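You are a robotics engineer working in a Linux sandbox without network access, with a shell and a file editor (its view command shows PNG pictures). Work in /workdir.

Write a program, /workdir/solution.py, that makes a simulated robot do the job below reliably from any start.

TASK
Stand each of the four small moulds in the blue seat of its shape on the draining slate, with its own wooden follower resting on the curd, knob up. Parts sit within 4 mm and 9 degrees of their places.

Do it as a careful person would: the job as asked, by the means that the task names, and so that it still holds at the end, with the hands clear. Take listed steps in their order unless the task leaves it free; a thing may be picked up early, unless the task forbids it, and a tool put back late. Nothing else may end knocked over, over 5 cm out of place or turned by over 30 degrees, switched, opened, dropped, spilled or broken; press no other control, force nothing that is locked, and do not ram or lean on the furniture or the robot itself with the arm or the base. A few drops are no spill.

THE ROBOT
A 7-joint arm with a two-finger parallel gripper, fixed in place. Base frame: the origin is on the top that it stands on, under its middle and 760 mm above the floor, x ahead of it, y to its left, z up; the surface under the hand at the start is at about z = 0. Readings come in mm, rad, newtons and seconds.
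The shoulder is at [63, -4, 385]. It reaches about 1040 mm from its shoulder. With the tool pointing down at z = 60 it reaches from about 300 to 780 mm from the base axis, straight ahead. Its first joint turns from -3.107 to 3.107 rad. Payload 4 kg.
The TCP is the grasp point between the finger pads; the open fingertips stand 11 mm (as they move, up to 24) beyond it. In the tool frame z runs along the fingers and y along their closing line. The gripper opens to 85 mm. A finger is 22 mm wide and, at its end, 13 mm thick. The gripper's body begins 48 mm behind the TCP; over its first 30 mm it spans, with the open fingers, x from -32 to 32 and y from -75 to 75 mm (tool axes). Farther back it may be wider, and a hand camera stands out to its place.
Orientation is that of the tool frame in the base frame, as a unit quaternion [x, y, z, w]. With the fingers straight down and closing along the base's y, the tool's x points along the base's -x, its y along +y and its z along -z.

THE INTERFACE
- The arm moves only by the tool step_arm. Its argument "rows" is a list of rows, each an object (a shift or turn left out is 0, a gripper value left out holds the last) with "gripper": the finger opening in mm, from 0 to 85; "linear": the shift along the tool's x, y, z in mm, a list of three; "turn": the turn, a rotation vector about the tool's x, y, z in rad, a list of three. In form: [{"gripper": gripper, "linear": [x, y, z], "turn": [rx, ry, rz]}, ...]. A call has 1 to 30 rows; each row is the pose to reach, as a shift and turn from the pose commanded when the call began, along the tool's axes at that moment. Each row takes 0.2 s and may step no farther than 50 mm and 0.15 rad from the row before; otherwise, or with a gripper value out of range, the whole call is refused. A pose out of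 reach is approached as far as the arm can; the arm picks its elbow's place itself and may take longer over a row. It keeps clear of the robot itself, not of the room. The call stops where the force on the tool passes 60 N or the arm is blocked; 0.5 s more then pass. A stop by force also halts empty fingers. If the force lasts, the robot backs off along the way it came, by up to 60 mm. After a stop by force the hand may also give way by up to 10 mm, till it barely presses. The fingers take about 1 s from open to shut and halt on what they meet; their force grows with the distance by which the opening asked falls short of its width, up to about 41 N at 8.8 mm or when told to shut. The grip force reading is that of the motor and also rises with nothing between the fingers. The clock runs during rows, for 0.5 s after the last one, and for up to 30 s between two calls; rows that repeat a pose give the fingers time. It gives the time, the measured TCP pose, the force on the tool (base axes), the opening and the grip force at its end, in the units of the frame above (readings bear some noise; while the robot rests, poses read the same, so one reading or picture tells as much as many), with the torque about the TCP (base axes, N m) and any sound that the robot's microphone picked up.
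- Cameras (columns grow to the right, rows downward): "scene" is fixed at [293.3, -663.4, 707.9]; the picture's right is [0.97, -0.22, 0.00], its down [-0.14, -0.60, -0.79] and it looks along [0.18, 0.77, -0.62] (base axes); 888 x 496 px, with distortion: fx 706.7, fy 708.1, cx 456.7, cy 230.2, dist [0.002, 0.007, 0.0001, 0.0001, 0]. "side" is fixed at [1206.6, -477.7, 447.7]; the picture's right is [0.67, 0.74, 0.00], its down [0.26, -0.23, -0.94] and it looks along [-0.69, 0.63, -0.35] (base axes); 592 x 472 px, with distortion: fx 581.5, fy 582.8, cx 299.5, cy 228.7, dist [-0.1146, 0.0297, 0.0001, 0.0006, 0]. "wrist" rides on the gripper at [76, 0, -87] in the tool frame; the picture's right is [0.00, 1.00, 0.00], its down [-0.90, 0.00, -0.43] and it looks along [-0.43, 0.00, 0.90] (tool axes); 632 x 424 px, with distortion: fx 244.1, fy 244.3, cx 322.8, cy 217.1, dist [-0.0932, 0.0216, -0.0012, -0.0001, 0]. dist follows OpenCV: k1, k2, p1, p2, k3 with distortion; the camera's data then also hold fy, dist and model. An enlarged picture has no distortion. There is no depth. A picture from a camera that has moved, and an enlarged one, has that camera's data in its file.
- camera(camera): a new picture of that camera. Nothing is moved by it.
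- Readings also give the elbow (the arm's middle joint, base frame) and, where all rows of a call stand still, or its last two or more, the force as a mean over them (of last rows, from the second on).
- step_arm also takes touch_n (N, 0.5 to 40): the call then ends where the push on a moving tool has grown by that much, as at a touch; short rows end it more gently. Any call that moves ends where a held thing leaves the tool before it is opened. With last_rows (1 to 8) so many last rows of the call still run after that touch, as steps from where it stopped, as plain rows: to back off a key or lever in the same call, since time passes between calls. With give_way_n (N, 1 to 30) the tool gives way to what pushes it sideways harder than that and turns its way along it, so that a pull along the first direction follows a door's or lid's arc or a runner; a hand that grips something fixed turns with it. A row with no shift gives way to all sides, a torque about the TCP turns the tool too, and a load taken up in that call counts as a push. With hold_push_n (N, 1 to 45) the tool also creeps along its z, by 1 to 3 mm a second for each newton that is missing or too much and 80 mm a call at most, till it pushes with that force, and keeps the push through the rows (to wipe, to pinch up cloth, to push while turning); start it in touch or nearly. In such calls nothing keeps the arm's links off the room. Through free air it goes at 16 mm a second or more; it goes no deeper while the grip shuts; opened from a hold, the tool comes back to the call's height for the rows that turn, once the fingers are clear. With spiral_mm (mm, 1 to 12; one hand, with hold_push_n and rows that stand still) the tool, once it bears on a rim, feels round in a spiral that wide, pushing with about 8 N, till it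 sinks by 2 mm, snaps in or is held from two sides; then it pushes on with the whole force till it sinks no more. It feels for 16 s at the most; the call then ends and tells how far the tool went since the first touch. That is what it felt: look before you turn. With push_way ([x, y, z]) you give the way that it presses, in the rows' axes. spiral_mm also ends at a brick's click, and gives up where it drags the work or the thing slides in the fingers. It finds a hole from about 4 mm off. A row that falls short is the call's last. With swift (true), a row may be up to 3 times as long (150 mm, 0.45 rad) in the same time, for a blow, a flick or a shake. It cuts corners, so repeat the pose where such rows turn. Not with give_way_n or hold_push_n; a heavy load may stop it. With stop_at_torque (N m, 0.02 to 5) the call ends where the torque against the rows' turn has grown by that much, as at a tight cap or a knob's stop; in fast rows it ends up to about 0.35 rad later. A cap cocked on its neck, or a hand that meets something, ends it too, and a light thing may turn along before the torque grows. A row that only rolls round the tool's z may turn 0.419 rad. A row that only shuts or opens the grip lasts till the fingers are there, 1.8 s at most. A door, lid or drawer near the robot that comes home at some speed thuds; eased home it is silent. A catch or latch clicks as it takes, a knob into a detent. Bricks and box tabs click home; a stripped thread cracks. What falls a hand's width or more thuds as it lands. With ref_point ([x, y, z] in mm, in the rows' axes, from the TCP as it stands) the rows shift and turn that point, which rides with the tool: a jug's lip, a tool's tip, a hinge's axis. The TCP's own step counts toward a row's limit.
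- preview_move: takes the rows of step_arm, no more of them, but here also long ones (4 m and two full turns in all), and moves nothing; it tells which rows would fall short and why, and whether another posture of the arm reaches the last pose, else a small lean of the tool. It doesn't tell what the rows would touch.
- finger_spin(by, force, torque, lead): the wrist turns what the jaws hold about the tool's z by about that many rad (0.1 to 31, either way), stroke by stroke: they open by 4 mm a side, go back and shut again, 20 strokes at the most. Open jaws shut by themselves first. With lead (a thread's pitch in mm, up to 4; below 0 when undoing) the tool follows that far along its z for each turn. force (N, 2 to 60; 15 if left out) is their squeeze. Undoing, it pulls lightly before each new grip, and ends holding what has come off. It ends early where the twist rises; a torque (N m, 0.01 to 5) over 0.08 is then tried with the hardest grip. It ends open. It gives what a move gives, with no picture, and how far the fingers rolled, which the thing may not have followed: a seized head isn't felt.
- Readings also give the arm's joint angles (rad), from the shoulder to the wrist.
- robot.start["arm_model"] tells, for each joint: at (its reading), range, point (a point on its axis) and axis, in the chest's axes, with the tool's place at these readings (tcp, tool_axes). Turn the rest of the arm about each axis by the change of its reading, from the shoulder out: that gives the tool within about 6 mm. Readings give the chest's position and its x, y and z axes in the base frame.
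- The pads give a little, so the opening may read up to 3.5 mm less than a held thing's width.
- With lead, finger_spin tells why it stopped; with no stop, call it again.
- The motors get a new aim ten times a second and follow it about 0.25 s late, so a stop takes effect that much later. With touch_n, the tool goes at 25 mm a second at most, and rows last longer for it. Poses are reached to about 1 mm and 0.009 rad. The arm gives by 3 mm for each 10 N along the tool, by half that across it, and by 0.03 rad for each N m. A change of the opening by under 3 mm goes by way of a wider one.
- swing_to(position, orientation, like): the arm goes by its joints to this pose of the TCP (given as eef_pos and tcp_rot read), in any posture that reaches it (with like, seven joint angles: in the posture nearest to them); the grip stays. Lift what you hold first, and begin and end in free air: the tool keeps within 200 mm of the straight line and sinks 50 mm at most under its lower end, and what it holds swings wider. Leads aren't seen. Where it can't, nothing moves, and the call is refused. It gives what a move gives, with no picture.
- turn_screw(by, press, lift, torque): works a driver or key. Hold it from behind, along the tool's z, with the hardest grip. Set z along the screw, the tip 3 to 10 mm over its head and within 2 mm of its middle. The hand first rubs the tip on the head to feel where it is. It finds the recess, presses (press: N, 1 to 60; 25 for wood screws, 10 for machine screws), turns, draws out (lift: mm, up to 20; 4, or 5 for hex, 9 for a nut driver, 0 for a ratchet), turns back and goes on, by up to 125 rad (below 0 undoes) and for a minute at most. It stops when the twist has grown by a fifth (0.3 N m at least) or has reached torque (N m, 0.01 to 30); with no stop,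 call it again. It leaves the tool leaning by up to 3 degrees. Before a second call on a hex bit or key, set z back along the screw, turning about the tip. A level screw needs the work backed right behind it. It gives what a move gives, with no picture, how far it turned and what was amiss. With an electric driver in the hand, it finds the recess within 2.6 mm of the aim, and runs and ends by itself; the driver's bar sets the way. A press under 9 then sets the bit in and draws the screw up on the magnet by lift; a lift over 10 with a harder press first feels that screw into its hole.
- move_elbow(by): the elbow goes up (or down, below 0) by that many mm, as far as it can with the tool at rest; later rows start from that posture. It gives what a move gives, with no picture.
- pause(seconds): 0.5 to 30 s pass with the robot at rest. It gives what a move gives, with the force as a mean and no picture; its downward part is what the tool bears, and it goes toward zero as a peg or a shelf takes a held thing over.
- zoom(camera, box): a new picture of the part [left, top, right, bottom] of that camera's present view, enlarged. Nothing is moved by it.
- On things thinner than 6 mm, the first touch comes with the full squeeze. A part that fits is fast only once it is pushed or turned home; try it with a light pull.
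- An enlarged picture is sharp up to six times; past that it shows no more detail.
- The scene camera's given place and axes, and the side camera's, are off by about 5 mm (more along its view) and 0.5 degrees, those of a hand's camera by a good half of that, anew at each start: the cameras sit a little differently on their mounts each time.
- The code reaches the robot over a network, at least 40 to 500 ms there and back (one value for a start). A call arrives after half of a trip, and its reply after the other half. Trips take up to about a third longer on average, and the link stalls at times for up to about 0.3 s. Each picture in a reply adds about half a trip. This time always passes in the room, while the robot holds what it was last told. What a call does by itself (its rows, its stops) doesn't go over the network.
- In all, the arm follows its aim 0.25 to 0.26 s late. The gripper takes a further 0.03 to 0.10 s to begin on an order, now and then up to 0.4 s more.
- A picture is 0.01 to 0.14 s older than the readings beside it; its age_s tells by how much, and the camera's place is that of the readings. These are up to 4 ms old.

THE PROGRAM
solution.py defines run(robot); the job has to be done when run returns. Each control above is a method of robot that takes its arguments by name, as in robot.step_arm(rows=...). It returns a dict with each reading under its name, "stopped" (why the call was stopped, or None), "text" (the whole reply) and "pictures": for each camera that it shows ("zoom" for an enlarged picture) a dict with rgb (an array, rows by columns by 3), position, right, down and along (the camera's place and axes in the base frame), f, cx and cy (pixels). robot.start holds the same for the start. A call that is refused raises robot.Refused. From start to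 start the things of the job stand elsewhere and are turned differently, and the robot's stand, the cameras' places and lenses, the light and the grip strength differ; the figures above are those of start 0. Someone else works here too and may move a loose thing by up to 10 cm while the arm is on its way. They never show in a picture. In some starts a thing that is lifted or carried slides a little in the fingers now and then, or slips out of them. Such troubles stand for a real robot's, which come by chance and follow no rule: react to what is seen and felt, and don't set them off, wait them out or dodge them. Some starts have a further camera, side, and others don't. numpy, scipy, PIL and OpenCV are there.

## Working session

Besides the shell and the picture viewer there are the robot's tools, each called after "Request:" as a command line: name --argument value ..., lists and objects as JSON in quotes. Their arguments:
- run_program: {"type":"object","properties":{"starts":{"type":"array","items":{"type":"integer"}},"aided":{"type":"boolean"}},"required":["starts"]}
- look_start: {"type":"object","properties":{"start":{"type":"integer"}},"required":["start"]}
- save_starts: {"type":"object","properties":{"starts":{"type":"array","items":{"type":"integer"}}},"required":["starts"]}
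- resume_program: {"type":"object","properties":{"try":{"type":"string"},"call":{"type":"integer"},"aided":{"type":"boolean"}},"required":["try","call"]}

Start 0 reads:
t: 0.0
eef_pos: [543.0, -19.1, 347.1]
tcp_rot: [0.0, 1.0, 0.0, 0.0]
force: [0.3, 0.0, 0.0]
torque: [-0.04, 0.0, -0.01]
grip_width: 85.2
finger_force: 0.0
joint angles: [0.679, 0.782, 1.396, 1.48, -0.768, 1.513, -2.438]
elbow: [299.2, 179.0, 679.5]
chest position: [-0.1, -0.2, 384.6]
chest axes: [[1.0, -0.0004, 0.0], [0.0004, 1.0, 0.0], [0.0, 0.0, 1.0]]
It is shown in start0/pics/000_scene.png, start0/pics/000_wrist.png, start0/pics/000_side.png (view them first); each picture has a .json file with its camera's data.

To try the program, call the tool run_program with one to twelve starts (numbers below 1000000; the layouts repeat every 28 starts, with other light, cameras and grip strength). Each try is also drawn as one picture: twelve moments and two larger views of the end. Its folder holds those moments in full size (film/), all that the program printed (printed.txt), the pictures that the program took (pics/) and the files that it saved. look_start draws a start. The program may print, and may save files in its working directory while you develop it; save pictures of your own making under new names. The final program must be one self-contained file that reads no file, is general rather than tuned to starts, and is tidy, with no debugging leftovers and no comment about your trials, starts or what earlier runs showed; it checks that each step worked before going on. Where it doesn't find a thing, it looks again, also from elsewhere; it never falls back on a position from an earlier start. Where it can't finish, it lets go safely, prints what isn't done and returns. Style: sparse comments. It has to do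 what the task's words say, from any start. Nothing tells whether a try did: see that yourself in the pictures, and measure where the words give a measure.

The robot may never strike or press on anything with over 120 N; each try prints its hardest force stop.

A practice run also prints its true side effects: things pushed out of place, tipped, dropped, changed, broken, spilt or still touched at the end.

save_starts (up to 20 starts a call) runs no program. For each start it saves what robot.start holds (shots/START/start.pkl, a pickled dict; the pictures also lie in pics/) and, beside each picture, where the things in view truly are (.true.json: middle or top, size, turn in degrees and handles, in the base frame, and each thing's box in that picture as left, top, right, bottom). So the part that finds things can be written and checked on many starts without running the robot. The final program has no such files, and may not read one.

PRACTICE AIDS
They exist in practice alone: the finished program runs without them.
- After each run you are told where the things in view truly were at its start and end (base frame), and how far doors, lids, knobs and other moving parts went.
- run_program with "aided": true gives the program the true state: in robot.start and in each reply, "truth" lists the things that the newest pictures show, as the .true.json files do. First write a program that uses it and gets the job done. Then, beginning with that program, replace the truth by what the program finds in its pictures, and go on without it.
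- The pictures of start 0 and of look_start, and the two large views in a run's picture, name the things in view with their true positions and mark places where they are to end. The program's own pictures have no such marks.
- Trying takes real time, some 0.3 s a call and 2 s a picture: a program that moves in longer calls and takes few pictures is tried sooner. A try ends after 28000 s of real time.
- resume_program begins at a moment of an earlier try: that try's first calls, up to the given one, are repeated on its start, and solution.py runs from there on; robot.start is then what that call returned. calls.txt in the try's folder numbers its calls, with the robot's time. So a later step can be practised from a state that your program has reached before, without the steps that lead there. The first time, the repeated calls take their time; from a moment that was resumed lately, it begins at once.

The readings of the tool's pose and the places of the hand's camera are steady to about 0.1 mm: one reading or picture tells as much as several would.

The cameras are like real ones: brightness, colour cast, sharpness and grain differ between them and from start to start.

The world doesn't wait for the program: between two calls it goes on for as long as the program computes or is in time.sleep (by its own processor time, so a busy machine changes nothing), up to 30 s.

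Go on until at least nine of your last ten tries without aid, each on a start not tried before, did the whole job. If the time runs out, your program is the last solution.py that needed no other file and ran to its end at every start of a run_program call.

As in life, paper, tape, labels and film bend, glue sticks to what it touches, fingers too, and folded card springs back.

```bash
cd /workdir; ls -laR . | head -50; cat start0/pics/*.json; nproc; free -g; python3 -c "import cv2, scipy, numpy; print(cv2.__version__, scipy.__version__, numpy.__version__)"
```

```text
.:
total 16
drwxr-xr-x  4 agent agent 4096 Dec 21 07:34 .
drwxr-xr-x 22 root  root  4096 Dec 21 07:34 ..
drwxr-xr-x  2 agent agent 4096 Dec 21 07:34 pics
drwxr-xr-x  3 agent agent 4096 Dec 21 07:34 start0

./pics:
total 8
drwxr-xr-x 2 agent agent 4096 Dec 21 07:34 .
drwxr-xr-x 4 agent agent 4096 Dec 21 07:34 ..

./start0:
total 12
drwxr-xr-x 3 agent agent 4096 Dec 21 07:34 .
drwxr-xr-x 4 agent agent 4096 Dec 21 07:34 ..
drwxr-xr-x 2 agent agent 4096 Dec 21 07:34 pics

./start0/pics:
total 1328
drwxr-xr-x 2 agent agent   4096 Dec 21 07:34 .
drwxr-xr-x 3 agent agent   4096 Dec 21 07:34 ..
-rw-r--r-- 1 agent agent    271 Jan  1  1970 000_scene.json
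-rw-r--r-- 1 agent agent 594393 Jan  1  1970 000_scene.png
-rw-r--r-- 1 agent agent    273 Jan  1  1970 000_side.json
-rw-r--r-- 1 agent agent 360551 Jan  1  1970 000_side.png
-rw-r--r-- 1 agent agent    274 Jan  1  1970 000_wrist.json
-rw-r--r-- 1 agent agent 375191 Jan  1  1970 000_wrist.png
{"position": [293.3, -663.4, 707.9], "right": [0.9745, -0.2245, 0.0], "down": [-0.1383, -0.6005, -0.7876], "along": [0.1768, 0.7675, -0.6162], "f": 706.7, "cx": 456.7, "cy": 230.2, "fy": 708.1, "dist": [0.002, 0.007, 0.0001, 0.0001, 0], "model": "radial", "age_s": 0.094}{"position": [1206.6, -477.7, 447.7], "right": [0.6732, 0.7395, 0.0], "down": [0.2563, -0.2333, -0.938], "along": [-0.6937, 0.6315, -0.3465], "f": 581.5, "cx": 299.5, "cy": 228.7, "fy": 582.8, "dist": [-0.1146, 0.0297, 0.0001, 0.0006, 0], "model": "radial", "age_s": 0.092}{"position": [467.5, -18.8, 433.6], "right": [-0.0001, 1.0, -0.0007], "down": [0.9026, 0.0004, 0.4304], "along": [0.4304, -0.0006, -0.9026], "f": 244.1, "cx": 322.8, "cy": 217.1, "fy": 244.3, "dist": [-0.0932, 0.0216, -0.0012, -0.0001, 0], "model": "radial", "age_s": 0.054}2
               total        used        free      shared  buff/cache   available
Mem:               3           0           3           0           0           3
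Swap:              0           0           0
4.12.0 1.16.1 2.3.5
```

View /workdir/start0/pics/000_scene.png

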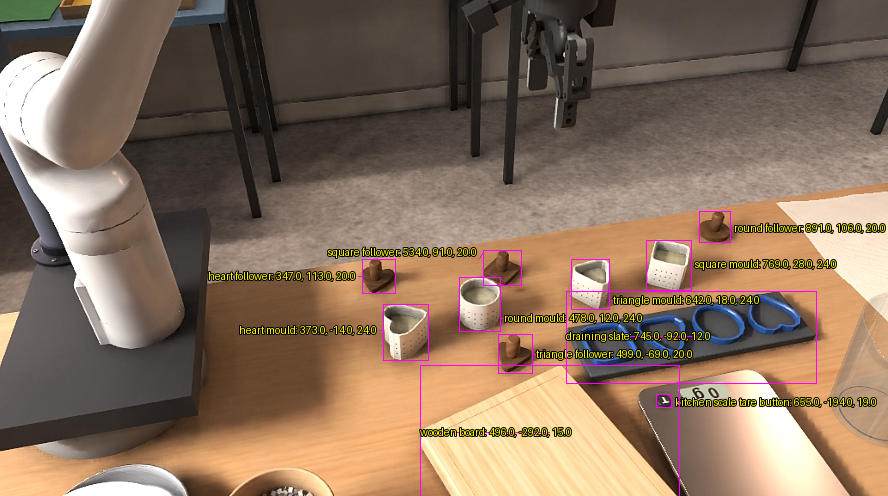

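View /workdir/start0/pics/000_wrist.png

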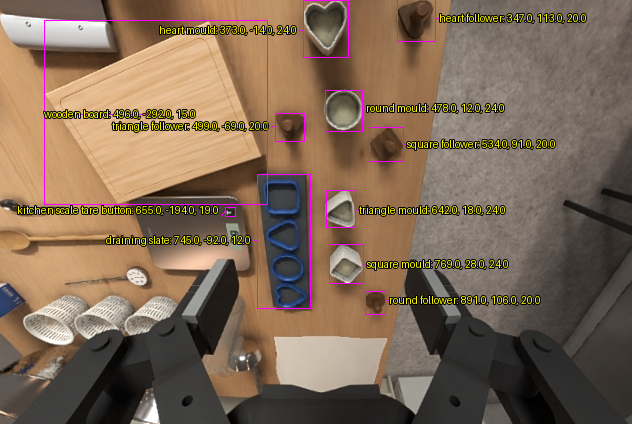

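View /workdir/start0/pics/000_side.png

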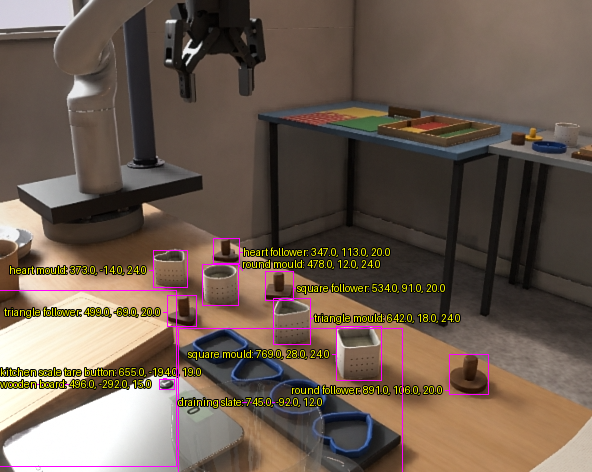

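Request:
save_starts --starts '[0,1,2,3,4,5,6,7,8,9,10,11,12,13,14,15,16,17,18,19]'

```text
shots/0: start.pkl, pics/000_scene.true.json, pics/000_wrist.true.json, pics/000_side.true.json
shots/1: start.pkl, pics/000_scene.true.json, pics/000_wrist.true.json, pics/000_side.true.json
shots/2: start.pkl, pics/000_scene.true.json, pics/000_wrist.true.json, pics/000_side.true.json
shots/3: start.pkl, pics/000_scene.true.json, pics/000_wrist.true.json, pics/000_side.true.json
shots/4: start.pkl, pics/000_scene.true.json, pics/000_wrist.true.json, pics/000_side.true.json
shots/5: start.pkl, pics/000_scene.true.json, pics/000_wrist.true.json, pics/000_side.true.json
shots/6: start.pkl, pics/000_scene.true.json, pics/000_wrist.true.json, pics/000_side.true.json
shots/7: start.pkl, pics/000_scene.true.json, pics/000_wrist.true.json, pics/000_side.true.json
shots/8: start.pkl, pics/000_scene.true.json, pics/000_wrist.true.json, pics/000_side.true.json
shots/9: start.pkl, pics/000_scene.true.json, pics/000_wrist.true.json, pics/000_side.true.json
shots/10: start.pkl, pics/000_scene.true.json, pics/000_wrist.true.json, pics/000_side.true.json
shots/11: start.pkl, pics/000_scene.true.json, pics/000_wrist.true.json, pics/000_side.true.json
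shots/12: start.pkl, pics/000_scene.true.json, pics/000_wrist.true.json, pics/000_side.true.json
shots/13: start.pkl, pics/000_scene.true.json, pics/000_wrist.true.json, pics/000_side.true.json
shots/14: start.pkl, pics/000_scene.true.json, pics/000_wrist.true.json, pics/000_side.true.json
shots/15: start.pkl, pics/000_scene.true.json, pics/000_wrist.true.json, pics/000_side.true.json
shots/16: start.pkl, pics/000_scene.true.json, pics/000_wrist.true.json, pics/000_side.true.json
shots/17: start.pkl, pics/000_scene.true.json, pics/000_wrist.true.json, pics/000_side.true.json
shots/18: start.pkl, pics/000_scene.true.json, pics/000_wrist.true.json, pics/000_side.true.json
shots/19: start.pkl, pics/000_scene.true.json, pics/000_wrist.true.json, pics/000_side.true.json
```

Request:
look_start --start 1

```text
t: 0.0
eef_pos: [215.2, 445.2, 274.5]
tcp_rot: [0.0, 1.0, 0.0, 0.0]
force: [0.2, -0.4, 0.1]
torque: [0.02, 0.01, 0.02]
grip_width: 85.0
finger_force: 0.0
joint angles: [1.161, 0.517, -0.108, 1.62, 0.063, 1.009, 1.854]
elbow: [145.7, 187.4, 752.8]
chest position: [-0.2, 0.0, 384.9]
chest axes: [[1.0, 0.0, 0.0], [0.0, 1.0, 0.0], [0.0, 0.0, 1.0]]
pictures: runs/002_start1/pics/000_scene.png, runs/002_start1/pics/000_wrist.png, runs/002_start1/pics/000_side.png
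```

Request:
save_starts --starts '[20,21,22,23,24,25,26,27]'

```text
shots/20: start.pkl, pics/000_scene.true.json, pics/000_wrist.true.json, pics/000_side.true.json
shots/21: start.pkl, pics/000_scene.true.json, pics/000_wrist.true.json, pics/000_side.true.json
shots/22: start.pkl, pics/000_scene.true.json, pics/000_wrist.true.json, pics/000_side.true.json
shots/23: start.pkl, pics/000_scene.true.json, pics/000_wrist.true.json, pics/000_side.true.json
shots/24: start.pkl, pics/000_scene.true.json, pics/000_wrist.true.json, pics/000_side.true.json
shots/25: start.pkl, pics/000_scene.true.json, pics/000_wrist.true.json, pics/000_side.true.json
shots/26: start.pkl, pics/000_scene.true.json, pics/000_wrist.true.json, pics/000_side.true.json
shots/27: start.pkl, pics/000_scene.true.json, pics/000_wrist.true.json, pics/000_side.true.json
```

```bash
cd /workdir; ls -R shots/0 runs; cat shots/0/pics/000_scene.true.json; echo; python3 -c "
import pickle
s=pickle.load(open('shots/0/start.pkl','rb'))
for k,v in s.items():
    if k=='pictures':
        for c,p in v.items(): print(c,{a:(b if a!='rgb' else b.shape) for a,b in p.items()})
    else: print(k,repr(v))
"
```

```text
runs:
002_start1

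runs/002_start1:
pics

runs/002_start1/pics:
000_scene.json
000_scene.png
000_side.json
000_side.png
000_wrist.json
000_wrist.png

shots/0:
pics
start.pkl

shots/0/pics:
000_scene.json
000_scene.png
000_scene.true.json
000_side.json
000_side.png
000_side.true.json
000_wrist.json
000_wrist.png
000_wrist.true.json
{"time_s": 0.0, "things": [{"name": "heart mould", "centre": [373.0, -14.0, 24.0], "size": [57.0, 56.0, 48.0], "yaw": 96.0, "tilt": 0, "foot_top_z": [0.0, 48.0], "box": [383, 304, 428, 360]}, {"name": "heart follower", "centre": [347.0, 113.0, 20.0], "size": [49.0, 48.0, 39.0], "yaw": -21.0, "tilt": 0, "foot_top_z": [0.0, 39.0], "box": [362, 259, 395, 293]}, {"name": "round mould", "centre": [478.0, 12.0, 24.0], "size": [56.0, 56.0, 48.0], "yaw": 180.0, "tilt": 0, "foot_top_z": [0.0, 48.0], "box": [459, 277, 500, 331]}, {"name": "round follower", "centre": [891.0, 106.0, 20.0], "size": [48.0, 48.0, 39.0], "yaw": 100.0, "tilt": 0, "foot_top_z": [0.0, 39.0], "box": [699, 211, 730, 242]}, {"name": "triangle mould", "centre": [642.0, 18.0, 24.0], "size": [55.0, 50.0, 48.0], "yaw": 68.0, "tilt": 0, "foot_top_z": [0.0, 48.0], "box": [571, 259, 609, 309]}, {"name": "triangle follower", "centre": [499.0, -69.0, 20.0], "size": [46.0, 42.0, 39.0], "yaw": 25.0, "tilt": 0, "foot_top_z": [0.0, 39.0], "box": [498, 334, 532, 373]}, {"name": "square mould", "centre": [769.0, 28.0, 24.0], "size": [51.0, 51.0, 48.0], "yaw": -124.0, "tilt": 0, "foot_top_z": [0.0, 48.0], "box": [646, 240, 691, 290]}, {"name": "square follower", "centre": [534.0, 91.0, 20.0], "size": [43.0, 43.0, 39.0], "yaw": 40.0, "tilt": 0, "foot_top_z": [0.0, 39.0], "box": [483, 250, 521, 285]}, {"name": "kitchen scale tare button", "centre": [655.0, -194.0, 19.0], "handles": [[655.0, -194.0, 21.0]], "moves": "slides",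 "axis": [0.0, 0.0, -1.0], "now": -0.0, "shut_open": [0.0, 2.0], "box": [656, 394, 671, 407]}, {"name": "draining slate", "centre": [745.0, -92.0, 12.0], "size": [320.0, 88.0, 23.0], "yaw": 180.0, "tilt": 0, "foot_top_z": [0.0, 23.0], "box": [566, 291, 816, 383]}, {"name": "wooden board", "centre": [496.0, -292.0, 15.0], "size": [200.0, 300.0, 30.0], "yaw": -164.0, "tilt": 0, "foot_top_z": [0.0, 30.0], "box": [420, 365, 679, 499]}]}
stopped None
text 't: 0.0\neef_pos: [543.0, -19.1, 347.1]\ntcp_rot: [0.0, 1.0, 0.0, 0.0]\nforce: [0.3, 0.0, 0.0]\ntorque: [-0.04, 0.0, -0.01]\ngrip_width: 85.2\nfinger_force: 0.0\njoint angles: [0.679, 0.782, 1.396, 1.48, -0.768, 1.513, -2.438]\nelbow: [299.2, 179.0, 679.5]\nchest position: [-0.1, -0.2, 384.6]\nchest axes: [[1.0, -0.0004, 0.0], [0.0004, 1.0, 0.0], [0.0, 0.0, 1.0]]'
t 0.0
eef_pos [543.0, -19.1, 347.1]
tcp_rot [0.0, 1.0, 0.0, 0.0]
force [0.3, 0.0, 0.0]
torque [-0.04, 0.0, -0.01]
grip_width 85.2
finger_force 0.0
joint angles [0.679, 0.782, 1.396, 1.48, -0.768, 1.513, -2.438]
elbow [299.2, 179.0, 679.5]
chest position [-0.1, -0.2, 384.6]
chest axes [[1.0, -0.0004, 0.0], [0.0004, 1.0, 0.0], [0.0, 0.0, 1.0]]
scene {'position': array([ 293.3, -663.4,  707.9]), 'right': array([ 0.9745, -0.2245,  0.    ]), 'down': array([-0.1383, -0.6005, -0.7876]), 'along': array([ 0.1768,  0.7675, -0.6162]), 'f': 706.7, 'cx': 456.7, 'cy': 230.2, 'fy': 708.1, 'dist': array([0.002 , 0.007 , 0.0001, 0.0001, 0.    ]), 'model': 'radial', 'age_s': 0.094, 'rgb': (496, 888, 3)}
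wrist {'position': array([467.5, -18.8, 433.6]), 'right': array([-1.e-04,  1.e+00, -7.e-04]), 'down': array([9.026e-01, 4.000e-04, 4.304e-01]), 'along': array([ 4.304e-01, -6.000e-04, -9.026e-01]), 'f': 244.1, 'cx': 322.8, 'cy': 217.1, 'fy': 244.3, 'dist': array([-0.0932,  0.0216, -0.0012, -0.0001,  0.    ]), 'model': 'radial', 'age_s': 0.054, 'rgb': (424, 632, 3)}
side {'position': array([1206.6, -477.7,  447.7]), 'right': array([0.6732, 0.7395, 0.    ]), 'down': array([ 0.2563, -0.2333, -0.938 ]), 'along': array([-0.6937,  0.6315, -0.3465]), 'f': 581.5, 'cx': 299.5, 'cy': 228.7, 'fy': 582.8, 'dist': array([-1.146e-01,  2.970e-02,  1.000e-04,  6.000e-04,  0.000e+00]), 'model': 'radial', 'age_s': 0.092, 'rgb': (472, 592, 3)}
arm_model {'at': [0.67841, 0.78103, 1.39574, 1.47986, -0.76777, 1.51303, -2.43788], 'range': [[-3.05433, 3.05433], [-2.19911, 2.19911], [-3.05433, 3.05433], [0.03491, 2.53073], [-3.05433, 3.05433], [-2.04204, 2.04204], [-3.05433, 3.05433]], 'point': [[60.0, 0.0, -128.3], [63.4, -4.2, 0.0], [182.7, 83.8, 149.4], [300.8, 180.4, 294.4], [462.2, 49.4, 278.0], [542.9, -18.9, 271.9], [543.1, -18.8, 104.5]], 'axis': [[0.0, 0.0, 1.0], [-0.6275, 0.7786, 0.0], [-0.5482, -0.4418, -0.7102], [0.4352, 0.5744, -0.6933], [-0.7611, 0.6461, 0.0575], [0.6472, 0.7624, 0.0], [-0.0001, 0.0, 1.0]], 'slides': [False, False, False, False, False, False, False], 'tcp': [543.1, -18.8, -37.6], 'tool_axes': [[-1.0, 0.0001, -0.0001], [0.0001, 1.0, 0.0], [0.0001, 0.0, -1.0]]}
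```

View /workdir/runs/002_start1/pics/000_scene.png

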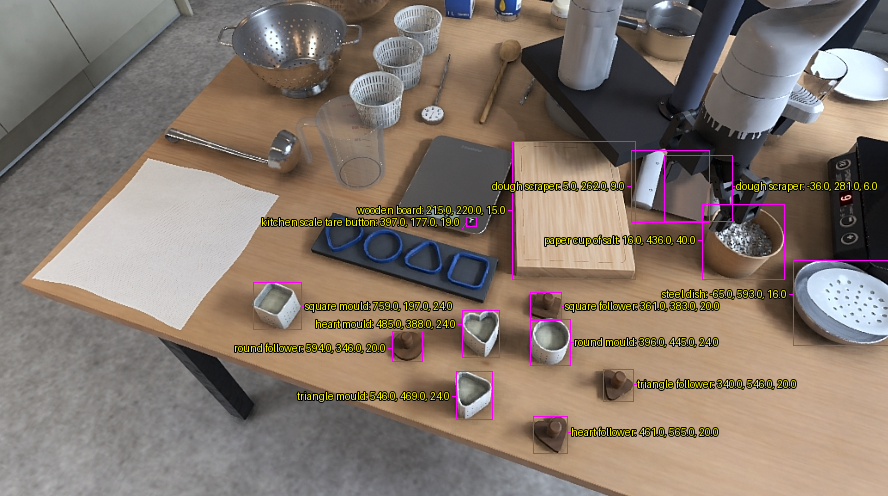

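View /workdir/runs/002_start1/pics/000_wrist.png

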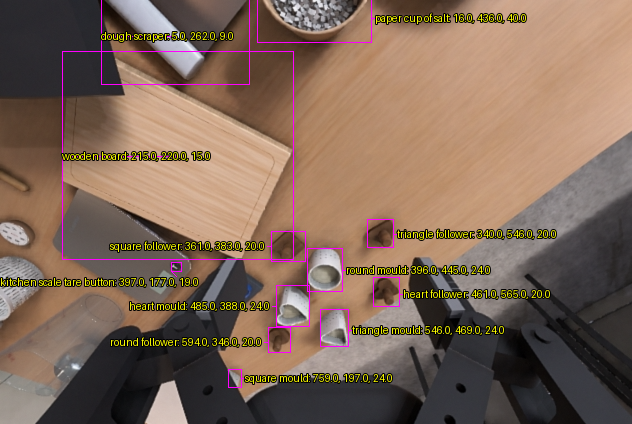

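```bash
cd /workdir; mkdir -p dev; cat > dev/tab.py <<'E'
import pickle, json, glob, numpy as np, cv2
for s in range(28):
    st=pickle.load(open(f'shots/{s}/start.pkl','rb'))
    T={}
    for f in glob.glob(f'shots/{s}/pics/*.true.json'):
        for t in json.load(open(f))['things']: T[t['name']]=t
    print('==',s,st['eef_pos'],st['tcp_rot'],list(st['pictures']),st['joint angles'], st['chest position'])
    for n in sorted(T):
        t=T[n]
        if 'mould' in n or 'follower' in n or 'slate' in n:
            c=t['centre']
            print('   %-18s'%n,c,t['size'],t['yaw'],t['tilt'],'r=%d'%np.hypot(c[0],c[1]))
    print('   others',[n for n in T if not('mould' in n or 'follower' in n or 'slate' in n)])
E
python3 dev/tab.py > dev/tab.txt; head -90 dev/tab.txt; grep == dev/tab.txt
python3 - <<'E'
import cv2, numpy as np
for cam,(w,h) in (('scene',(592,331)),('wrist',(474,318))):
  for k in range(0,28,12):
    ims=[]
    for s in range(k,k+12):
        im=cv2.imread(f'/workdir/shots/{s}/pics/000_{cam}.png') if s<28 else None
        im=np.zeros((h,w,3),np.uint8) if im is None else cv2.resize(im,(w,h),interpolation=cv2.INTER_AREA)
        cv2.putText(im,str(s),(5,25),0,0.9,(0,255,255),2)
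        ims.append(im)
    cv2.imwrite(f'/workdir/dev/m_{cam}_{k}.jpg',np.vstack([np.hstack(ims[i:i+3]) for i in range(0,12,3)]))
E
```

```text
== 0 [543.0, -19.1, 347.1] [0.0, 1.0, 0.0, 0.0] ['scene', 'wrist', 'side'] [0.679, 0.782, 1.396, 1.48, -0.768, 1.513, -2.438] [-0.1, -0.2, 384.6]
   draining slate     [745.0, -92.0, 12.0] [320.0, 88.0, 23.0] 180.0 0 r=750
   heart follower     [347.0, 113.0, 20.0] [49.0, 48.0, 39.0] -21.0 0 r=364
   heart mould        [373.0, -14.0, 24.0] [57.0, 56.0, 48.0] 96.0 0 r=373
   round follower     [891.0, 106.0, 20.0] [48.0, 48.0, 39.0] 100.0 0 r=897
   round mould        [478.0, 12.0, 24.0] [56.0, 56.0, 48.0] 180.0 0 r=478
   square follower    [534.0, 91.0, 20.0] [43.0, 43.0, 39.0] 40.0 0 r=541
   square mould       [769.0, 28.0, 24.0] [51.0, 51.0, 48.0] -124.0 0 r=769
   triangle follower  [499.0, -69.0, 20.0] [46.0, 42.0, 39.0] 25.0 0 r=503
   triangle mould     [642.0, 18.0, 24.0] [55.0, 50.0, 48.0] 68.0 0 r=642
   others ['kitchen scale tare button', 'wooden board']
== 1 [215.2, 445.2, 274.5] [0.0, 1.0, 0.0, 0.0] ['scene', 'wrist', 'side'] [1.161, 0.517, -0.108, 1.62, 0.063, 1.009, 1.854] [-0.2, 0.0, 384.9]
   heart follower     [461.0, 565.0, 20.0] [49.0, 48.0, 39.0] 167.0 0 r=729
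   heart mould        [485.0, 388.0, 24.0] [57.0, 56.0, 48.0] 164.0 0 r=621
   round follower     [594.0, 346.0, 20.0] [48.0, 48.0, 39.0] -155.0 0 r=687
   round mould        [396.0, 445.0, 24.0] [56.0, 56.0, 48.0] 130.0 0 r=595
   square follower    [361.0, 383.0, 20.0] [43.0, 43.0, 39.0] -46.0 0 r=526
   square mould       [759.0, 197.0, 24.0] [51.0, 51.0, 48.0] -140.0 0 r=784
   triangle follower  [340.0, 546.0, 20.0] [46.0, 42.0, 39.0] -56.0 0 r=643
   triangle mould     [546.0, 469.0, 24.0] [55.0, 50.0, 48.0] -50.0 0 r=719
   others ['paper cup of salt', 'wooden board', 'dough scraper', 'kitchen scale tare button', 'steel dish']
== 2 [539.9, 63.5, 291.4] [0.0, 1.0, 0.001, 0.001] ['scene', 'wrist', 'side'] [-0.461, 0.764, -1.068, 1.529, 0.691, 1.26, 2.438] [0.0, -0.1, 384.7]
   draining slate     [532.0, 186.0, 12.0] [320.0, 88.0, 23.0] 135.0 0 r=563
   heart follower     [479.0, 532.0, 20.0] [49.0, 48.0, 39.0] -2.0 0 r=715
   heart mould        [281.0, 538.0, 24.0] [57.0, 56.0, 48.0] -167.0 0 r=606
   round follower     [645.0, 367.0, 20.0] [48.0, 48.0, 39.0] 52.0 0 r=742
   round mould        [354.0, 437.0, 24.0] [56.0, 56.0, 48.0] -99.0 0 r=562
   square follower    [502.0, 388.0, 20.0] [43.0, 43.0, 39.0] 135.0 0 r=634
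   square mould       [562.0, 308.0, 24.0] [51.0, 51.0, 48.0] 104.0 0 r=640
   triangle follower  [709.0, 304.0, 20.0] [46.0, 42.0, 39.0] 13.0 0 r=771
   triangle mould     [670.0, 218.0, 24.0] [55.0, 50.0, 48.0] -109.0 0 r=704
   others ['measuring jug', 'kitchen scale', 'kitchen scale tare button', 'ladle', 'ricotta basket', 'dial thermometer']
== 3 [163.6, -491.9, 283.5] [0.0, 1.0, 0.0, 0.0] ['scene', 'wrist', 'side'] [-1.253, 0.564, 0.18, 1.499, -0.108, 1.087, -1.686] [-0.1, -0.1, 384.7]
   draining slate     [356.0, -556.0, 12.0] [320.0, 88.0, 23.0] 135.0 0 r=660
   heart follower     [340.0, -244.0, 20.0] [49.0, 48.0, 39.0] -138.0 0 r=418
   heart mould        [248.0, -353.0, 24.0] [57.0, 56.0, 48.0] 12.0 0 r=431
   round follower     [508.0, -416.0, 20.0] [48.0, 48.0, 39.0] 156.0 0 r=656
   round mould        [114.0, -262.0, 24.0] [56.0, 56.0, 48.0] 162.0 0 r=285
   square follower    [577.0, -488.0, 20.0] [43.0, 43.0, 39.0] -43.0 0 r=755
   square mould       [393.0, -336.0, 24.0] [51.0, 51.0, 48.0] 158.0 0 r=517
   triangle follower  [522.0, -587.0, 20.0] [46.0, 42.0, 39.0] 12.0 0 r=785
   triangle mould     [422.0, -469.0, 24.0] [55.0, 50.0, 48.0] 116.0 0 r=630
   others ['kitchen scale tare button', 'wooden board', 'kitchen scale', 'dough scraper', 'measuring jug']
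== 4 [380.6, 240.4, 319.0] [0.0, 1.0, 0.0, 0.0] ['scene', 'wrist', 'side'] [0.387, 0.333, -0.335, 1.775, 0.124, 1.054, 2.375] [0.1, 0.0, 384.7]
   draining slate     [532.0, 186.0, 12.0] [320.0, 88.0, 23.0] 135.0 0 r=563
   heart follower     [595.0, 396.0, 20.0] [49.0, 48.0, 39.0] 39.0 0 r=714
   heart mould        [473.0, 455.0, 24.0] [57.0, 56.0, 48.0] 77.0 0 r=656
   round follower     [743.0, 161.0, 20.0] [48.0, 48.0, 39.0] 150.0 0 r=760
   round mould        [325.0, 469.0, 24.0] [56.0, 56.0, 48.0] 154.0 0 r=570
   square follower    [384.0, 373.0, 20.0] [43.0, 43.0, 39.0] 148.0 0 r=535
   square mould       [561.0, 324.0, 24.0] [51.0, 51.0, 48.0] 148.0 0 r=647
   triangle follower  [395.0, 583.0, 20.0] [46.0, 42.0, 39.0] 114.0 0 r=704
   triangle mould     [660.0, 217.0, 24.0] [55.0, 50.0, 48.0] 60.0 0 r=694
   others ['kitchen scale tare button', 'wooden board', 'kitchen scale', 'measuring jug']
== 5 [148.0, 435.2, 327.5] [0.0, 1.0, 0.0, 0.0] ['scene', 'wrist', 'side'] [1.288, 0.398, -0.113, 1.625, 0.049, 1.122, 1.728] [0.1, 0.0, 384.8]
   heart follower     [400.0, 360.0, 20.0] [49.0, 48.0, 39.0] 64.0 0 r=538
   heart mould        [551.0, 359.0, 24.0] [57.0, 56.0, 48.0] -83.0 0 r=657
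   round follower     [637.0, 307.0, 20.0] [48.0, 48.0, 39.0] -50.0 0 r=707
   round mould        [327.0, 445.0, 24.0] [56.0, 56.0, 48.0] -21.0 0 r=552
   square follower    [510.0, 506.0, 20.0] [43.0, 43.0, 39.0] -41.0 0 r=718
   square mould       [721.0, 198.0, 24.0] [51.0, 51.0, 48.0] -172.0 0 r=747
   triangle follower  [460.0, 404.0, 20.0] [46.0, 42.0, 39.0] 145.0 0 r=612
   triangle mould     [600.0, 244.0, 24.0] [55.0, 50.0, 48.0] 128.0 0 r=647
   others ['paper cup of salt', 'wooden board', 'dough scraper', 'steel dish']
== 6 [524.7, -141.5, 345.8] [0.0, 1.0, 0.0, 0.0] ['scene', 'wrist', 'side'] [0.206, 0.552, 0.829, 1.466, -0.412, 1.304, -2.484] [-0.0, -0.1, 384.9]
   draining slate     [745.0, -142.0, 12.0] [320.0, 88.0, 23.0] -180.0 0 r=758
   heart follower     [496.0, -15.0, 20.0] [49.0, 48.0, 39.0] -136.0 0 r=496
   heart mould        [713.0, -32.0, 24.0] [57.0, 56.0, 48.0] 158.0 0 r=713
   round follower     [535.0, 70.0, 20.0] [48.0, 48.0, 39.0] -9.0 0 r=539
   round mould        [382.0, -114.0, 24.0] [56.0, 56.0, 48.0] 82.0 0 r=398
   square follower    [367.0, -9.0, 20.0] [43.0, 43.0, 39.0] -84.0 0 r=367
   square mould       [507.0, -98.0, 24.0] [51.0, 51.0, 48.0] -3.0 0 r=516
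   triangle follower  [612.0, 31.0, 20.0] [46.0, 42.0, 39.0] 144.0 0 r=612
   triangle mould     [827.0, -13.0, 24.0] [55.0, 50.0, 48.0] 130.0 0 r=827
   others ['kitchen scale tare button', 'wooden board', 'kitchen scale']
== 7 [410.5, -356.0, 301.2] [0.0, 1.0, 0.0, 0.0] ['scene', 'wrist', 'side'] [-0.745, 0.538, 0.079, 1.48, -0.045, 1.126, -2.307] [-0.0, 0.0, 384.9]
   heart follower     [494.0, 134.0, 20.0] [49.0, 48.0, 39.0] 161.0 0 r=511
   heart mould        [463.0, 54.0, 24.0] [57.0, 56.0, 48.0] -102.0 0 r=466
   round follower     [318.0, -16.0, 20.0] [48.0, 48.0, 39.0] 139.0 0 r=318
   round mould        [332.0, 74.0, 24.0] [56.0, 56.0, 48.0] 29.0 0 r=340
   square follower    [712.0, 16.0, 20.0] [43.0, 43.0, 39.0] -23.0 0 r=712
   square mould       [578.0, 35.0, 24.0] [51.0, 51.0, 48.0] 136.0 0 r=579
   triangle follower  [755.0, 123.0, 20.0] [46.0, 42.0, 39.0] 114.0 0 r=764
   triangle mould     [598.0, 135.0, 24.0] [55.0, 50.0, 48.0] 104.0 0 r=613
   others ['wooden board', 'dough scraper', 'kitchen scale tare button', 'kitchen scale', 'paper cup of salt', 'teaspoon', 'dial thermometer']
== 8 [429.9, 332.1, 304.0] [0.0, 1.0, 0.0, 0.0] ['scene', 'wrist', 'side'] [0.618, 0.541, -0.178, 1.477, 0.101, 1.133, 2.328] [0.0, 0.1, 384.8]
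   draining slate     [532.0, 186.0, 12.0] [320.0, 88.0, 23.0] 135.0 0 r=563
   heart follower     [313.0, 501.0, 20.0] [49.0, 48.0, 39.0] 46.0 0 r=590
   heart mould        [386.0, 385.0, 24.0] [57.0, 56.0, 48.0] -68.0 0 r=545
   round follower     [758.0, 249.0, 20.0] [48.0, 48.0, 39.0] -57.0 0 r=797
== 0 [543.0, -19.1, 347.1] [0.0, 1.0, 0.0, 0.0] ['scene', 'wrist', 'side'] [0.679, 0.782, 1.396, 1.48, -0.768, 1.513, -2.438] [-0.1, -0.2, 384.6]
== 1 [215.2, 445.2, 274.5] [0.0, 1.0, 0.0, 0.0] ['scene', 'wrist', 'side'] [1.161, 0.517, -0.108, 1.62, 0.063, 1.009, 1.854] [-0.2, 0.0, 384.9]
== 2 [539.9, 63.5, 291.4] [0.0, 1.0, 0.001, 0.001] ['scene', 'wrist', 'side'] [-0.461, 0.764, -1.068, 1.529, 0.691, 1.26, 2.438] [0.0, -0.1, 384.7]
== 3 [163.6, -491.9, 283.5] [0.0, 1.0, 0.0, 0.0] ['scene', 'wrist', 'side'] [-1.253, 0.564, 0.18, 1.499, -0.108, 1.087, -1.686] [-0.1, -0.1, 384.7]
== 4 [380.6, 240.4, 319.0] [0.0, 1.0, 0.0, 0.0] ['scene', 'wrist', 'side'] [0.387, 0.333, -0.335, 1.775, 0.124, 1.054, 2.375] [0.1, 0.0, 384.7]
== 5 [148.0, 435.2, 327.5] [0.0, 1.0, 0.0, 0.0] ['scene', 'wrist', 'side'] [1.288, 0.398, -0.113, 1.625, 0.049, 1.122, 1.728] [0.1, 0.0, 384.8]
== 6 [524.7, -141.5, 345.8] [0.0, 1.0, 0.0, 0.0] ['scene', 'wrist', 'side'] [0.206, 0.552, 0.829, 1.466, -0.412, 1.304, -2.484] [-0.0, -0.1, 384.9]
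== 7 [410.5, -356.0, 301.2] [0.0, 1.0, 0.0, 0.0] ['scene', 'wrist', 'side'] [-0.745, 0.538, 0.079, 1.48, -0.045, 1.126, -2.307] [-0.0, 0.0, 384.9]
== 8 [429.9, 332.1, 304.0] [0.0, 1.0, 0.0, 0.0] ['scene', 'wrist', 'side'] [0.618, 0.541, -0.178, 1.477, 0.101, 1.133, 2.328] [0.0, 0.1, 384.8]
== 9 [538.2, -77.3, 314.4] [0.0, 1.0, 0.0, 0.0] ['scene', 'wrist', 'side'] [0.382, 0.606, 0.902, 1.532, -0.49, 1.243, -2.548] [-0.0, -0.0, 384.8]
== 10 [66.6, 455.2, 345.5] [0.0, 1.0, 0.0, 0.0] ['scene', 'wrist', 'side'] [1.489, 0.403, -0.094, 1.553, 0.04, 1.189, 1.552] [-0.1, -0.0, 384.8]
== 11 [543.5, -8.5, 241.6] [0.001, 1.0, 0.0, 0.001] ['scene', 'wrist', 'side'] [-0.593, 0.826, -1.023, 1.602, 0.756, 1.154, 2.532] [-0.0, 0.1, 384.9]
== 12 [528.6, 125.6, 305.1] [0.0, 1.0, 0.0, 0.0] ['scene', 'wrist', 'side'] [-0.248, 0.665, -0.874, 1.503, 0.527, 1.222, 2.438] [0.1, 0.0, 384.8]
== 13 [350.1, -313.9, 261.1] [0.0, 1.0, 0.0, 0.0] ['scene', 'wrist', 'side'] [-0.764, 0.442, 0.089, 1.796, -0.047, 0.904, -2.269] [0.0, -0.1, 384.9]
== 14 [349.6, 296.7, 299.8] [0.0, 1.0, 0.0, 0.0] ['scene', 'wrist', 'side'] [0.688, 0.37, -0.143, 1.772, 0.061, 1.005, 2.286] [-0.1, -0.1, 385.0]
== 15 [433.1, 317.6, 331.0] [0.0, 1.0, 0.0, 0.0] ['scene', 'wrist', 'side'] [0.592, 0.499, -0.176, 1.454, 0.091, 1.197, 2.363] [0.1, -0.0, 384.7]
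== 16 [422.2, 92.6, 244.5] [0.0, 1.0, 0.0, 0.0] ['scene', 'wrist', 'side'] [-0.33, 0.501, -0.798, 1.97, 0.469, 0.862, 2.419] [-0.2, -0.1, 384.6]
== 17 [537.1, 81.9, 254.2] [0.0, 1.0, 0.0, 0.0] ['scene', 'wrist', 'side'] [-0.367, 0.761, -0.927, 1.585, 0.654, 1.133, 2.426] [-0.1, 0.0, 384.7]
== 18 [535.8, 91.7, 330.9] [0.0, 1.0, 0.0, 0.001] ['scene', 'wrist', 'side'] [-0.372, 0.681, -1.0, 1.457, 0.579, 1.318, 2.471] [0.1, -0.0, 384.9]
== 19 [448.8, 205.2, 246.4] [0.0, 1.0, 0.0, 0.0] ['scene', 'wrist', 'side'] [0.155, 0.543, -0.482, 1.761, 0.307, 0.913, 2.374] [0.0, 0.1, 384.9]
== 20 [475.8, 96.5, 349.1] [0.001, 1.0, 0.0, 0.0] ['scene', 'wrist', 'side'] [-0.463, 0.553, -1.082, 1.618, 0.506, 1.279, 2.433] [-0.2, -0.0, 384.8]
== 21 [485.0, 228.6, 285.3] [0.001, 1.0, 0.0, 0.0] ['scene', 'wrist', 'side'] [0.175, 0.578, -0.504, 1.553, 0.304, 1.087, 2.389] [-0.1, -0.1, 384.8]
== 22 [514.9, 38.3, 297.5] [0.0, 1.0, 0.0, 0.0] ['scene', 'wrist', 'side'] [-0.546, 0.695, -1.063, 1.614, 0.639, 1.22, 2.492] [0.0, -0.1, 384.9]
== 23 [329.2, -286.2, 256.1] [0.0, 1.0, 0.0, 0.0] ['scene', 'wrist', 'side'] [-0.757, 0.384, 0.082, 1.915, -0.042, 0.843, -2.281] [0.0, 0.0, 384.8]
== 24 [537.8, -78.6, 262.2] [0.0, 1.0, 0.0, 0.0] ['scene', 'wrist', 'side'] [0.323, 0.644, 0.792, 1.616, -0.503, 1.096, -2.538] [-0.0, 0.0, 384.9]
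== 25 [509.1, 148.2, 304.2] [0.0, 1.0, 0.0, 0.0] ['scene', 'wrist', 'side'] [-0.182, 0.62, -0.82, 1.55, 0.476, 1.182, 2.412] [-0.0, -0.1, 384.7]
== 26 [394.9, 358.9, 309.3] [0.0, 1.0, 0.0, 0.0] ['scene', 'wrist', 'side'] [0.73, 0.518, -0.14, 1.492, 0.077, 1.136, 2.26] [-0.0, -0.0, 384.9]
== 27 [526.4, -135.8, 285.4] [0.0, 1.0, 0.0, 0.001] ['scene', 'wrist', 'side'] [0.182, 0.604, 0.754, 1.576, -0.442, 1.138, -2.47] [0.0, 0.0, 384.8]
```

View /workdir/dev/m_scene_0.jpg

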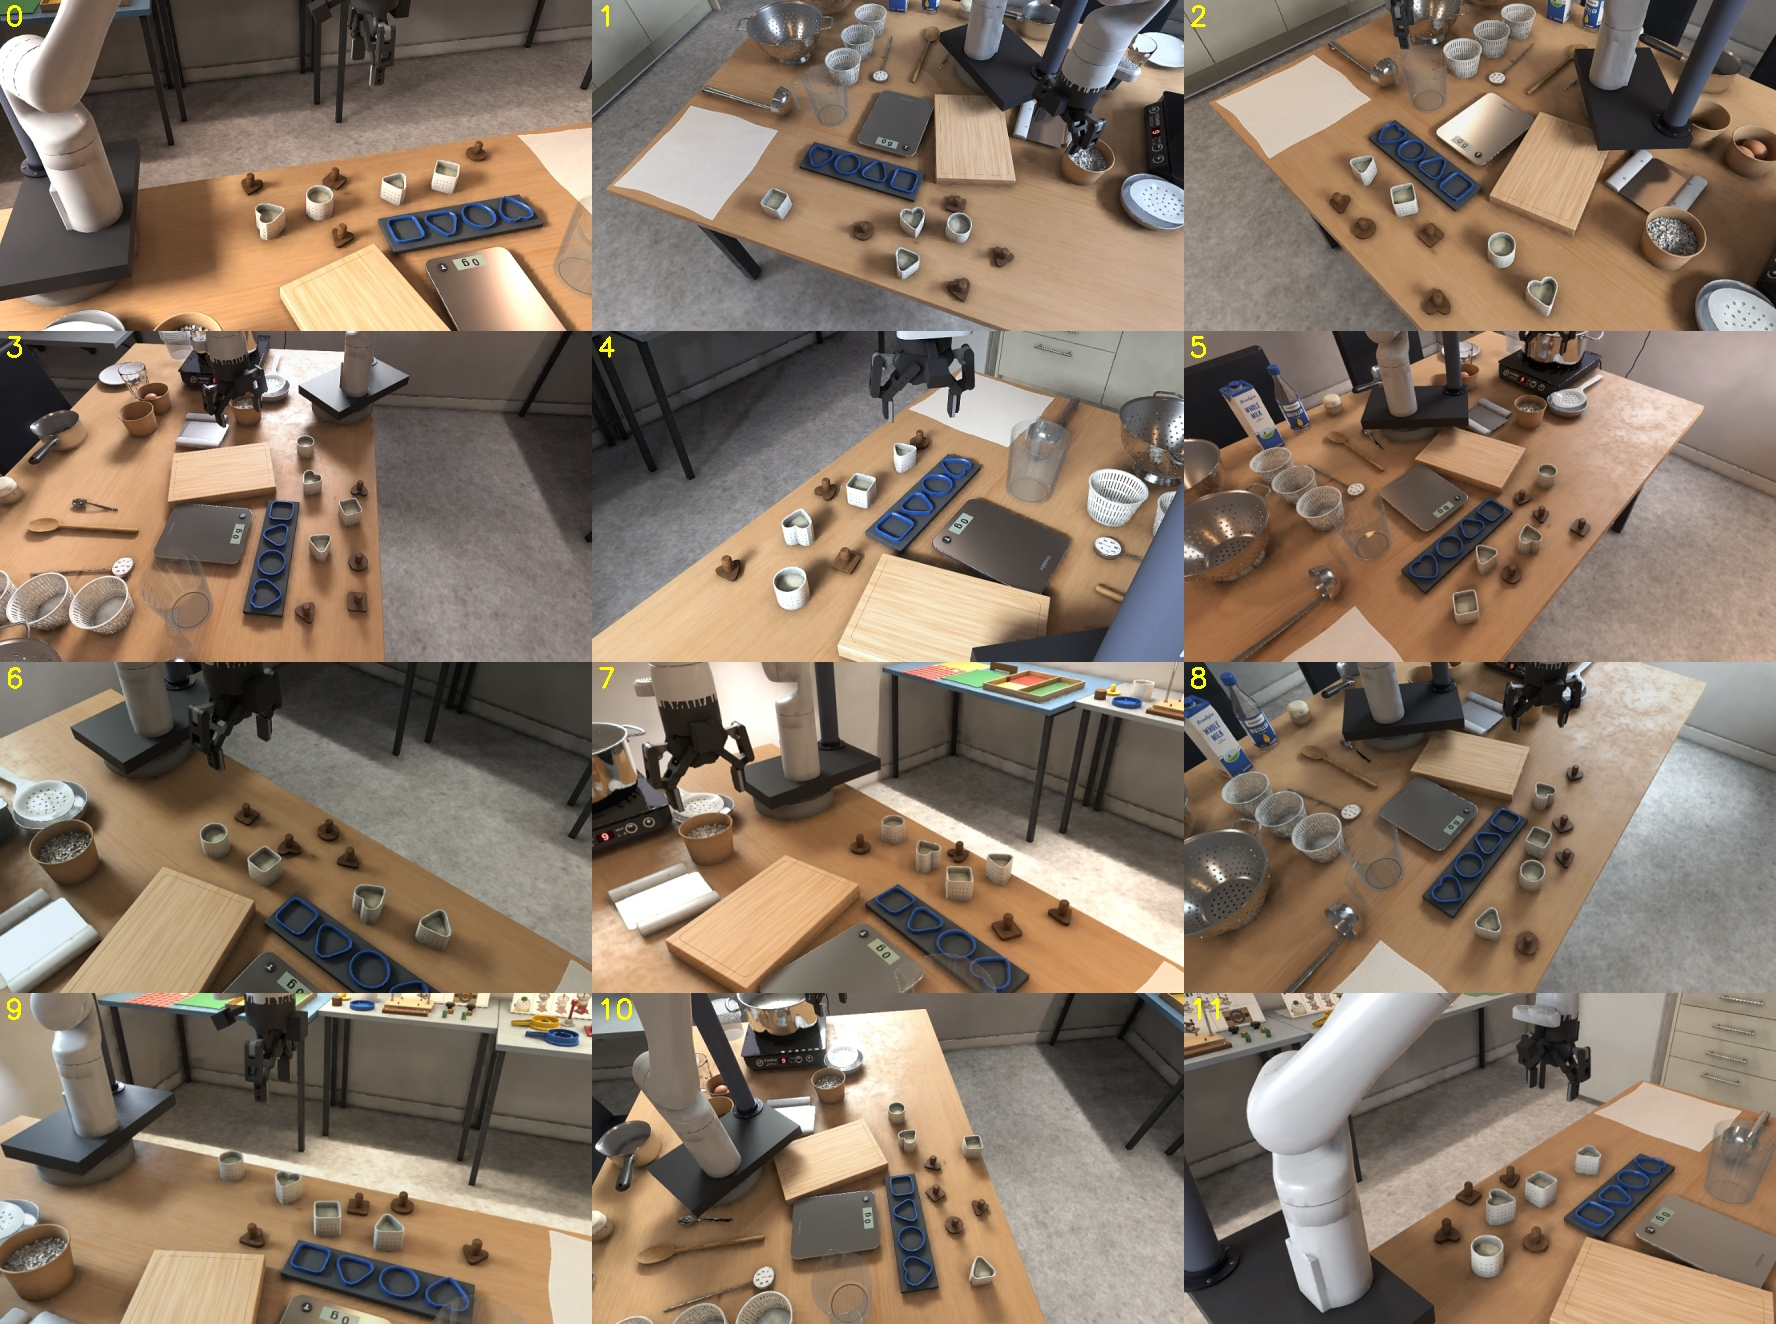

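```bash
cd /workdir; cat > dev/tab2.py <<'E'
import pickle, json, glob, numpy as np, cv2
for s in range(28):
    st=pickle.load(open(f'shots/{s}/start.pkl','rb'))
    T={}
    for f in glob.glob(f'shots/{s}/pics/*.true.json'):
        for t in json.load(open(f))['things']: T[t['name']]=t
    P={n:np.array(t['centre'][:2]) for n,t in T.items() if 'mould' in n or 'follower' in n}
    r=[np.hypot(*p) for p in P.values()]
    ns=list(P)
    d=sorted((np.linalg.norm(P[a]-P[b]),a,b) for i,a in enumerate(ns) for b in ns[:i])
    sl=T.get('draining slate')
    out=''
    if sl:
        a=np.radians(sl['yaw']);R=np.array([[np.cos(a),np.sin(a)],[-np.sin(a),np.cos(a)]])
        Q=np.array([R@(p-sl['centre'][:2]) for p in P.values()])
        out=f"slate {sl['centre'][:2]} {sl['yaw']} u {Q[:,0].min():.0f}..{Q[:,0].max():.0f} v {Q[:,1].min():.0f}..{Q[:,1].max():.0f}"
    print(s,len(P),'r %d..%d'%(min(r),max(r)),'dmin %d %s/%s'%d[0],out, set((t['tilt'],t['centre'][2]) for n,t in T.items() if n in P))
E
python3 dev/tab2.py
```

```text
0 8 r 364..897 dmin 83 triangle follower/round mould slate [745.0, -92.0] 180.0 u -146..398 v -205..-23 {(0, 24.0), (0, 20.0)}
1 8 r 526..784 dmin 71 square follower/round mould  {(0, 24.0), (0, 20.0)}
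2 8 r 562..771 dmin 89 triangle follower/round follower slate [532.0, 186.0] 135.0 u -75..426 v -209..-52 {(0, 24.0), (0, 20.0)}
3 8 r 285..785 dmin 99 square follower/round follower slate [356.0, -556.0] 135.0 u -139..379 v -209..-37 {(0, 24.0), (0, 20.0)}
4 8 r 535..760 dmin 79 square mould/heart follower slate [532.0, 186.0] 135.0 u -167..378 v -193..-28 {(0, 24.0), (0, 20.0)}
5 8 r 538..747 dmin 73 triangle mould/round follower  {(0, 24.0), (0, 20.0)}
6 8 r 367..827 dmin 83 square mould/heart follower slate [745.0, -142.0] -180.0 u -82..378 v -212..-28 {(0, 24.0), (0, 20.0)}
7 8 r 318..764 dmin 85 heart follower/heart mould  {(0, 24.0), (0, 20.0)}
8 8 r 545..797 dmin 75 square mould/triangle follower slate [532.0, 186.0] 135.0 u -137..378 v -204..-37 {(0, 24.0), (0, 20.0)}
9 8 r 366..900 dmin 89 square follower/square mould slate [745.0, -142.0] -180.0 u -155..384 v -219..-23 {(0, 24.0), (0, 20.0)}
10 8 r 554..759 dmin 87 triangle follower/round follower  {(0, 24.0), (0, 20.0)}
11 8 r 304..682 dmin 90 square mould/triangle follower slate [645.0, -142.0] 180.0 u -37..348 v -237..-45 {(0, 24.0), (0, 20.0)}
12 8 r 300..910 dmin 110 square follower/heart follower slate [695.0, -92.0] 180.0 u -215..396 v -220..-20 {(0, 24.0), (0, 20.0)}
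13 8 r 328..723 dmin 77 square follower/square mould slate [645.0, -142.0] 180.0 u -76..317 v -205..-27 {(0, 24.0), (0, 20.0)}
14 8 r 333..774 dmin 85 square mould/triangle follower  {(0, 24.0), (0, 20.0)}
15 8 r 553..734 dmin 77 square follower/round follower slate [532.0, 186.0] 135.0 u -210..357 v -193..-45 {(0, 24.0), (0, 20.0)}
16 8 r 345..881 dmin 81 square follower/round mould slate [745.0, -92.0] -180.0 u -136..402 v -191..-26 {(0, 24.0), (0, 20.0)}
17 8 r 552..747 dmin 73 square follower/triangle follower slate [532.0, 186.0] 135.0 u 2..388 v -230..-44 {(0, 24.0), (0, 20.0)}
18 8 r 546..807 dmin 87 square follower/heart follower slate [532.0, 186.0] 135.0 u -105..426 v -220..-37 {(0, 24.0), (0, 20.0)}
19 8 r 587..792 dmin 85 heart follower/heart mould slate [532.0, 186.0] 135.0 u -83..373 v -240..-78 {(0, 24.0), (0, 20.0)}
20 8 r 385..788 dmin 78 square mould/triangle follower  {(0, 24.0), (0, 20.0)}
21 8 r 269..692 dmin 79 triangle follower/heart follower  {(0, 24.0), (0, 20.0)}
22 8 r 356..789 dmin 102 square mould/triangle follower slate [695.0, -142.0] 180.0 u -94..352 v -230..-46 {(0, 24.0), (0, 20.0)}
23 8 r 303..726 dmin 76 square follower/round follower slate [645.0, -92.0] 180.0 u -77..346 v -214..-21 {(0, 24.0), (0, 20.0)}
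24 8 r 532..767 dmin 88 square mould/round follower slate [532.0, 186.0] 135.0 u -80..354 v -238..-24 {(0, 24.0), (0, 20.0)}
25 8 r 540..796 dmin 94 square follower/round mould slate [532.0, 186.0] 135.0 u -192..404 v -209..-33 {(0, 24.0), (0, 20.0)}
26 8 r 310..703 dmin 84 round mould/heart follower  {(0, 24.0), (0, 20.0)}
27 8 r 567..733 dmin 80 square follower/triangle mould slate [532.0, 186.0] 135.0 u -140..398 v -205..-59 {(0, 24.0), (0, 20.0)}
```

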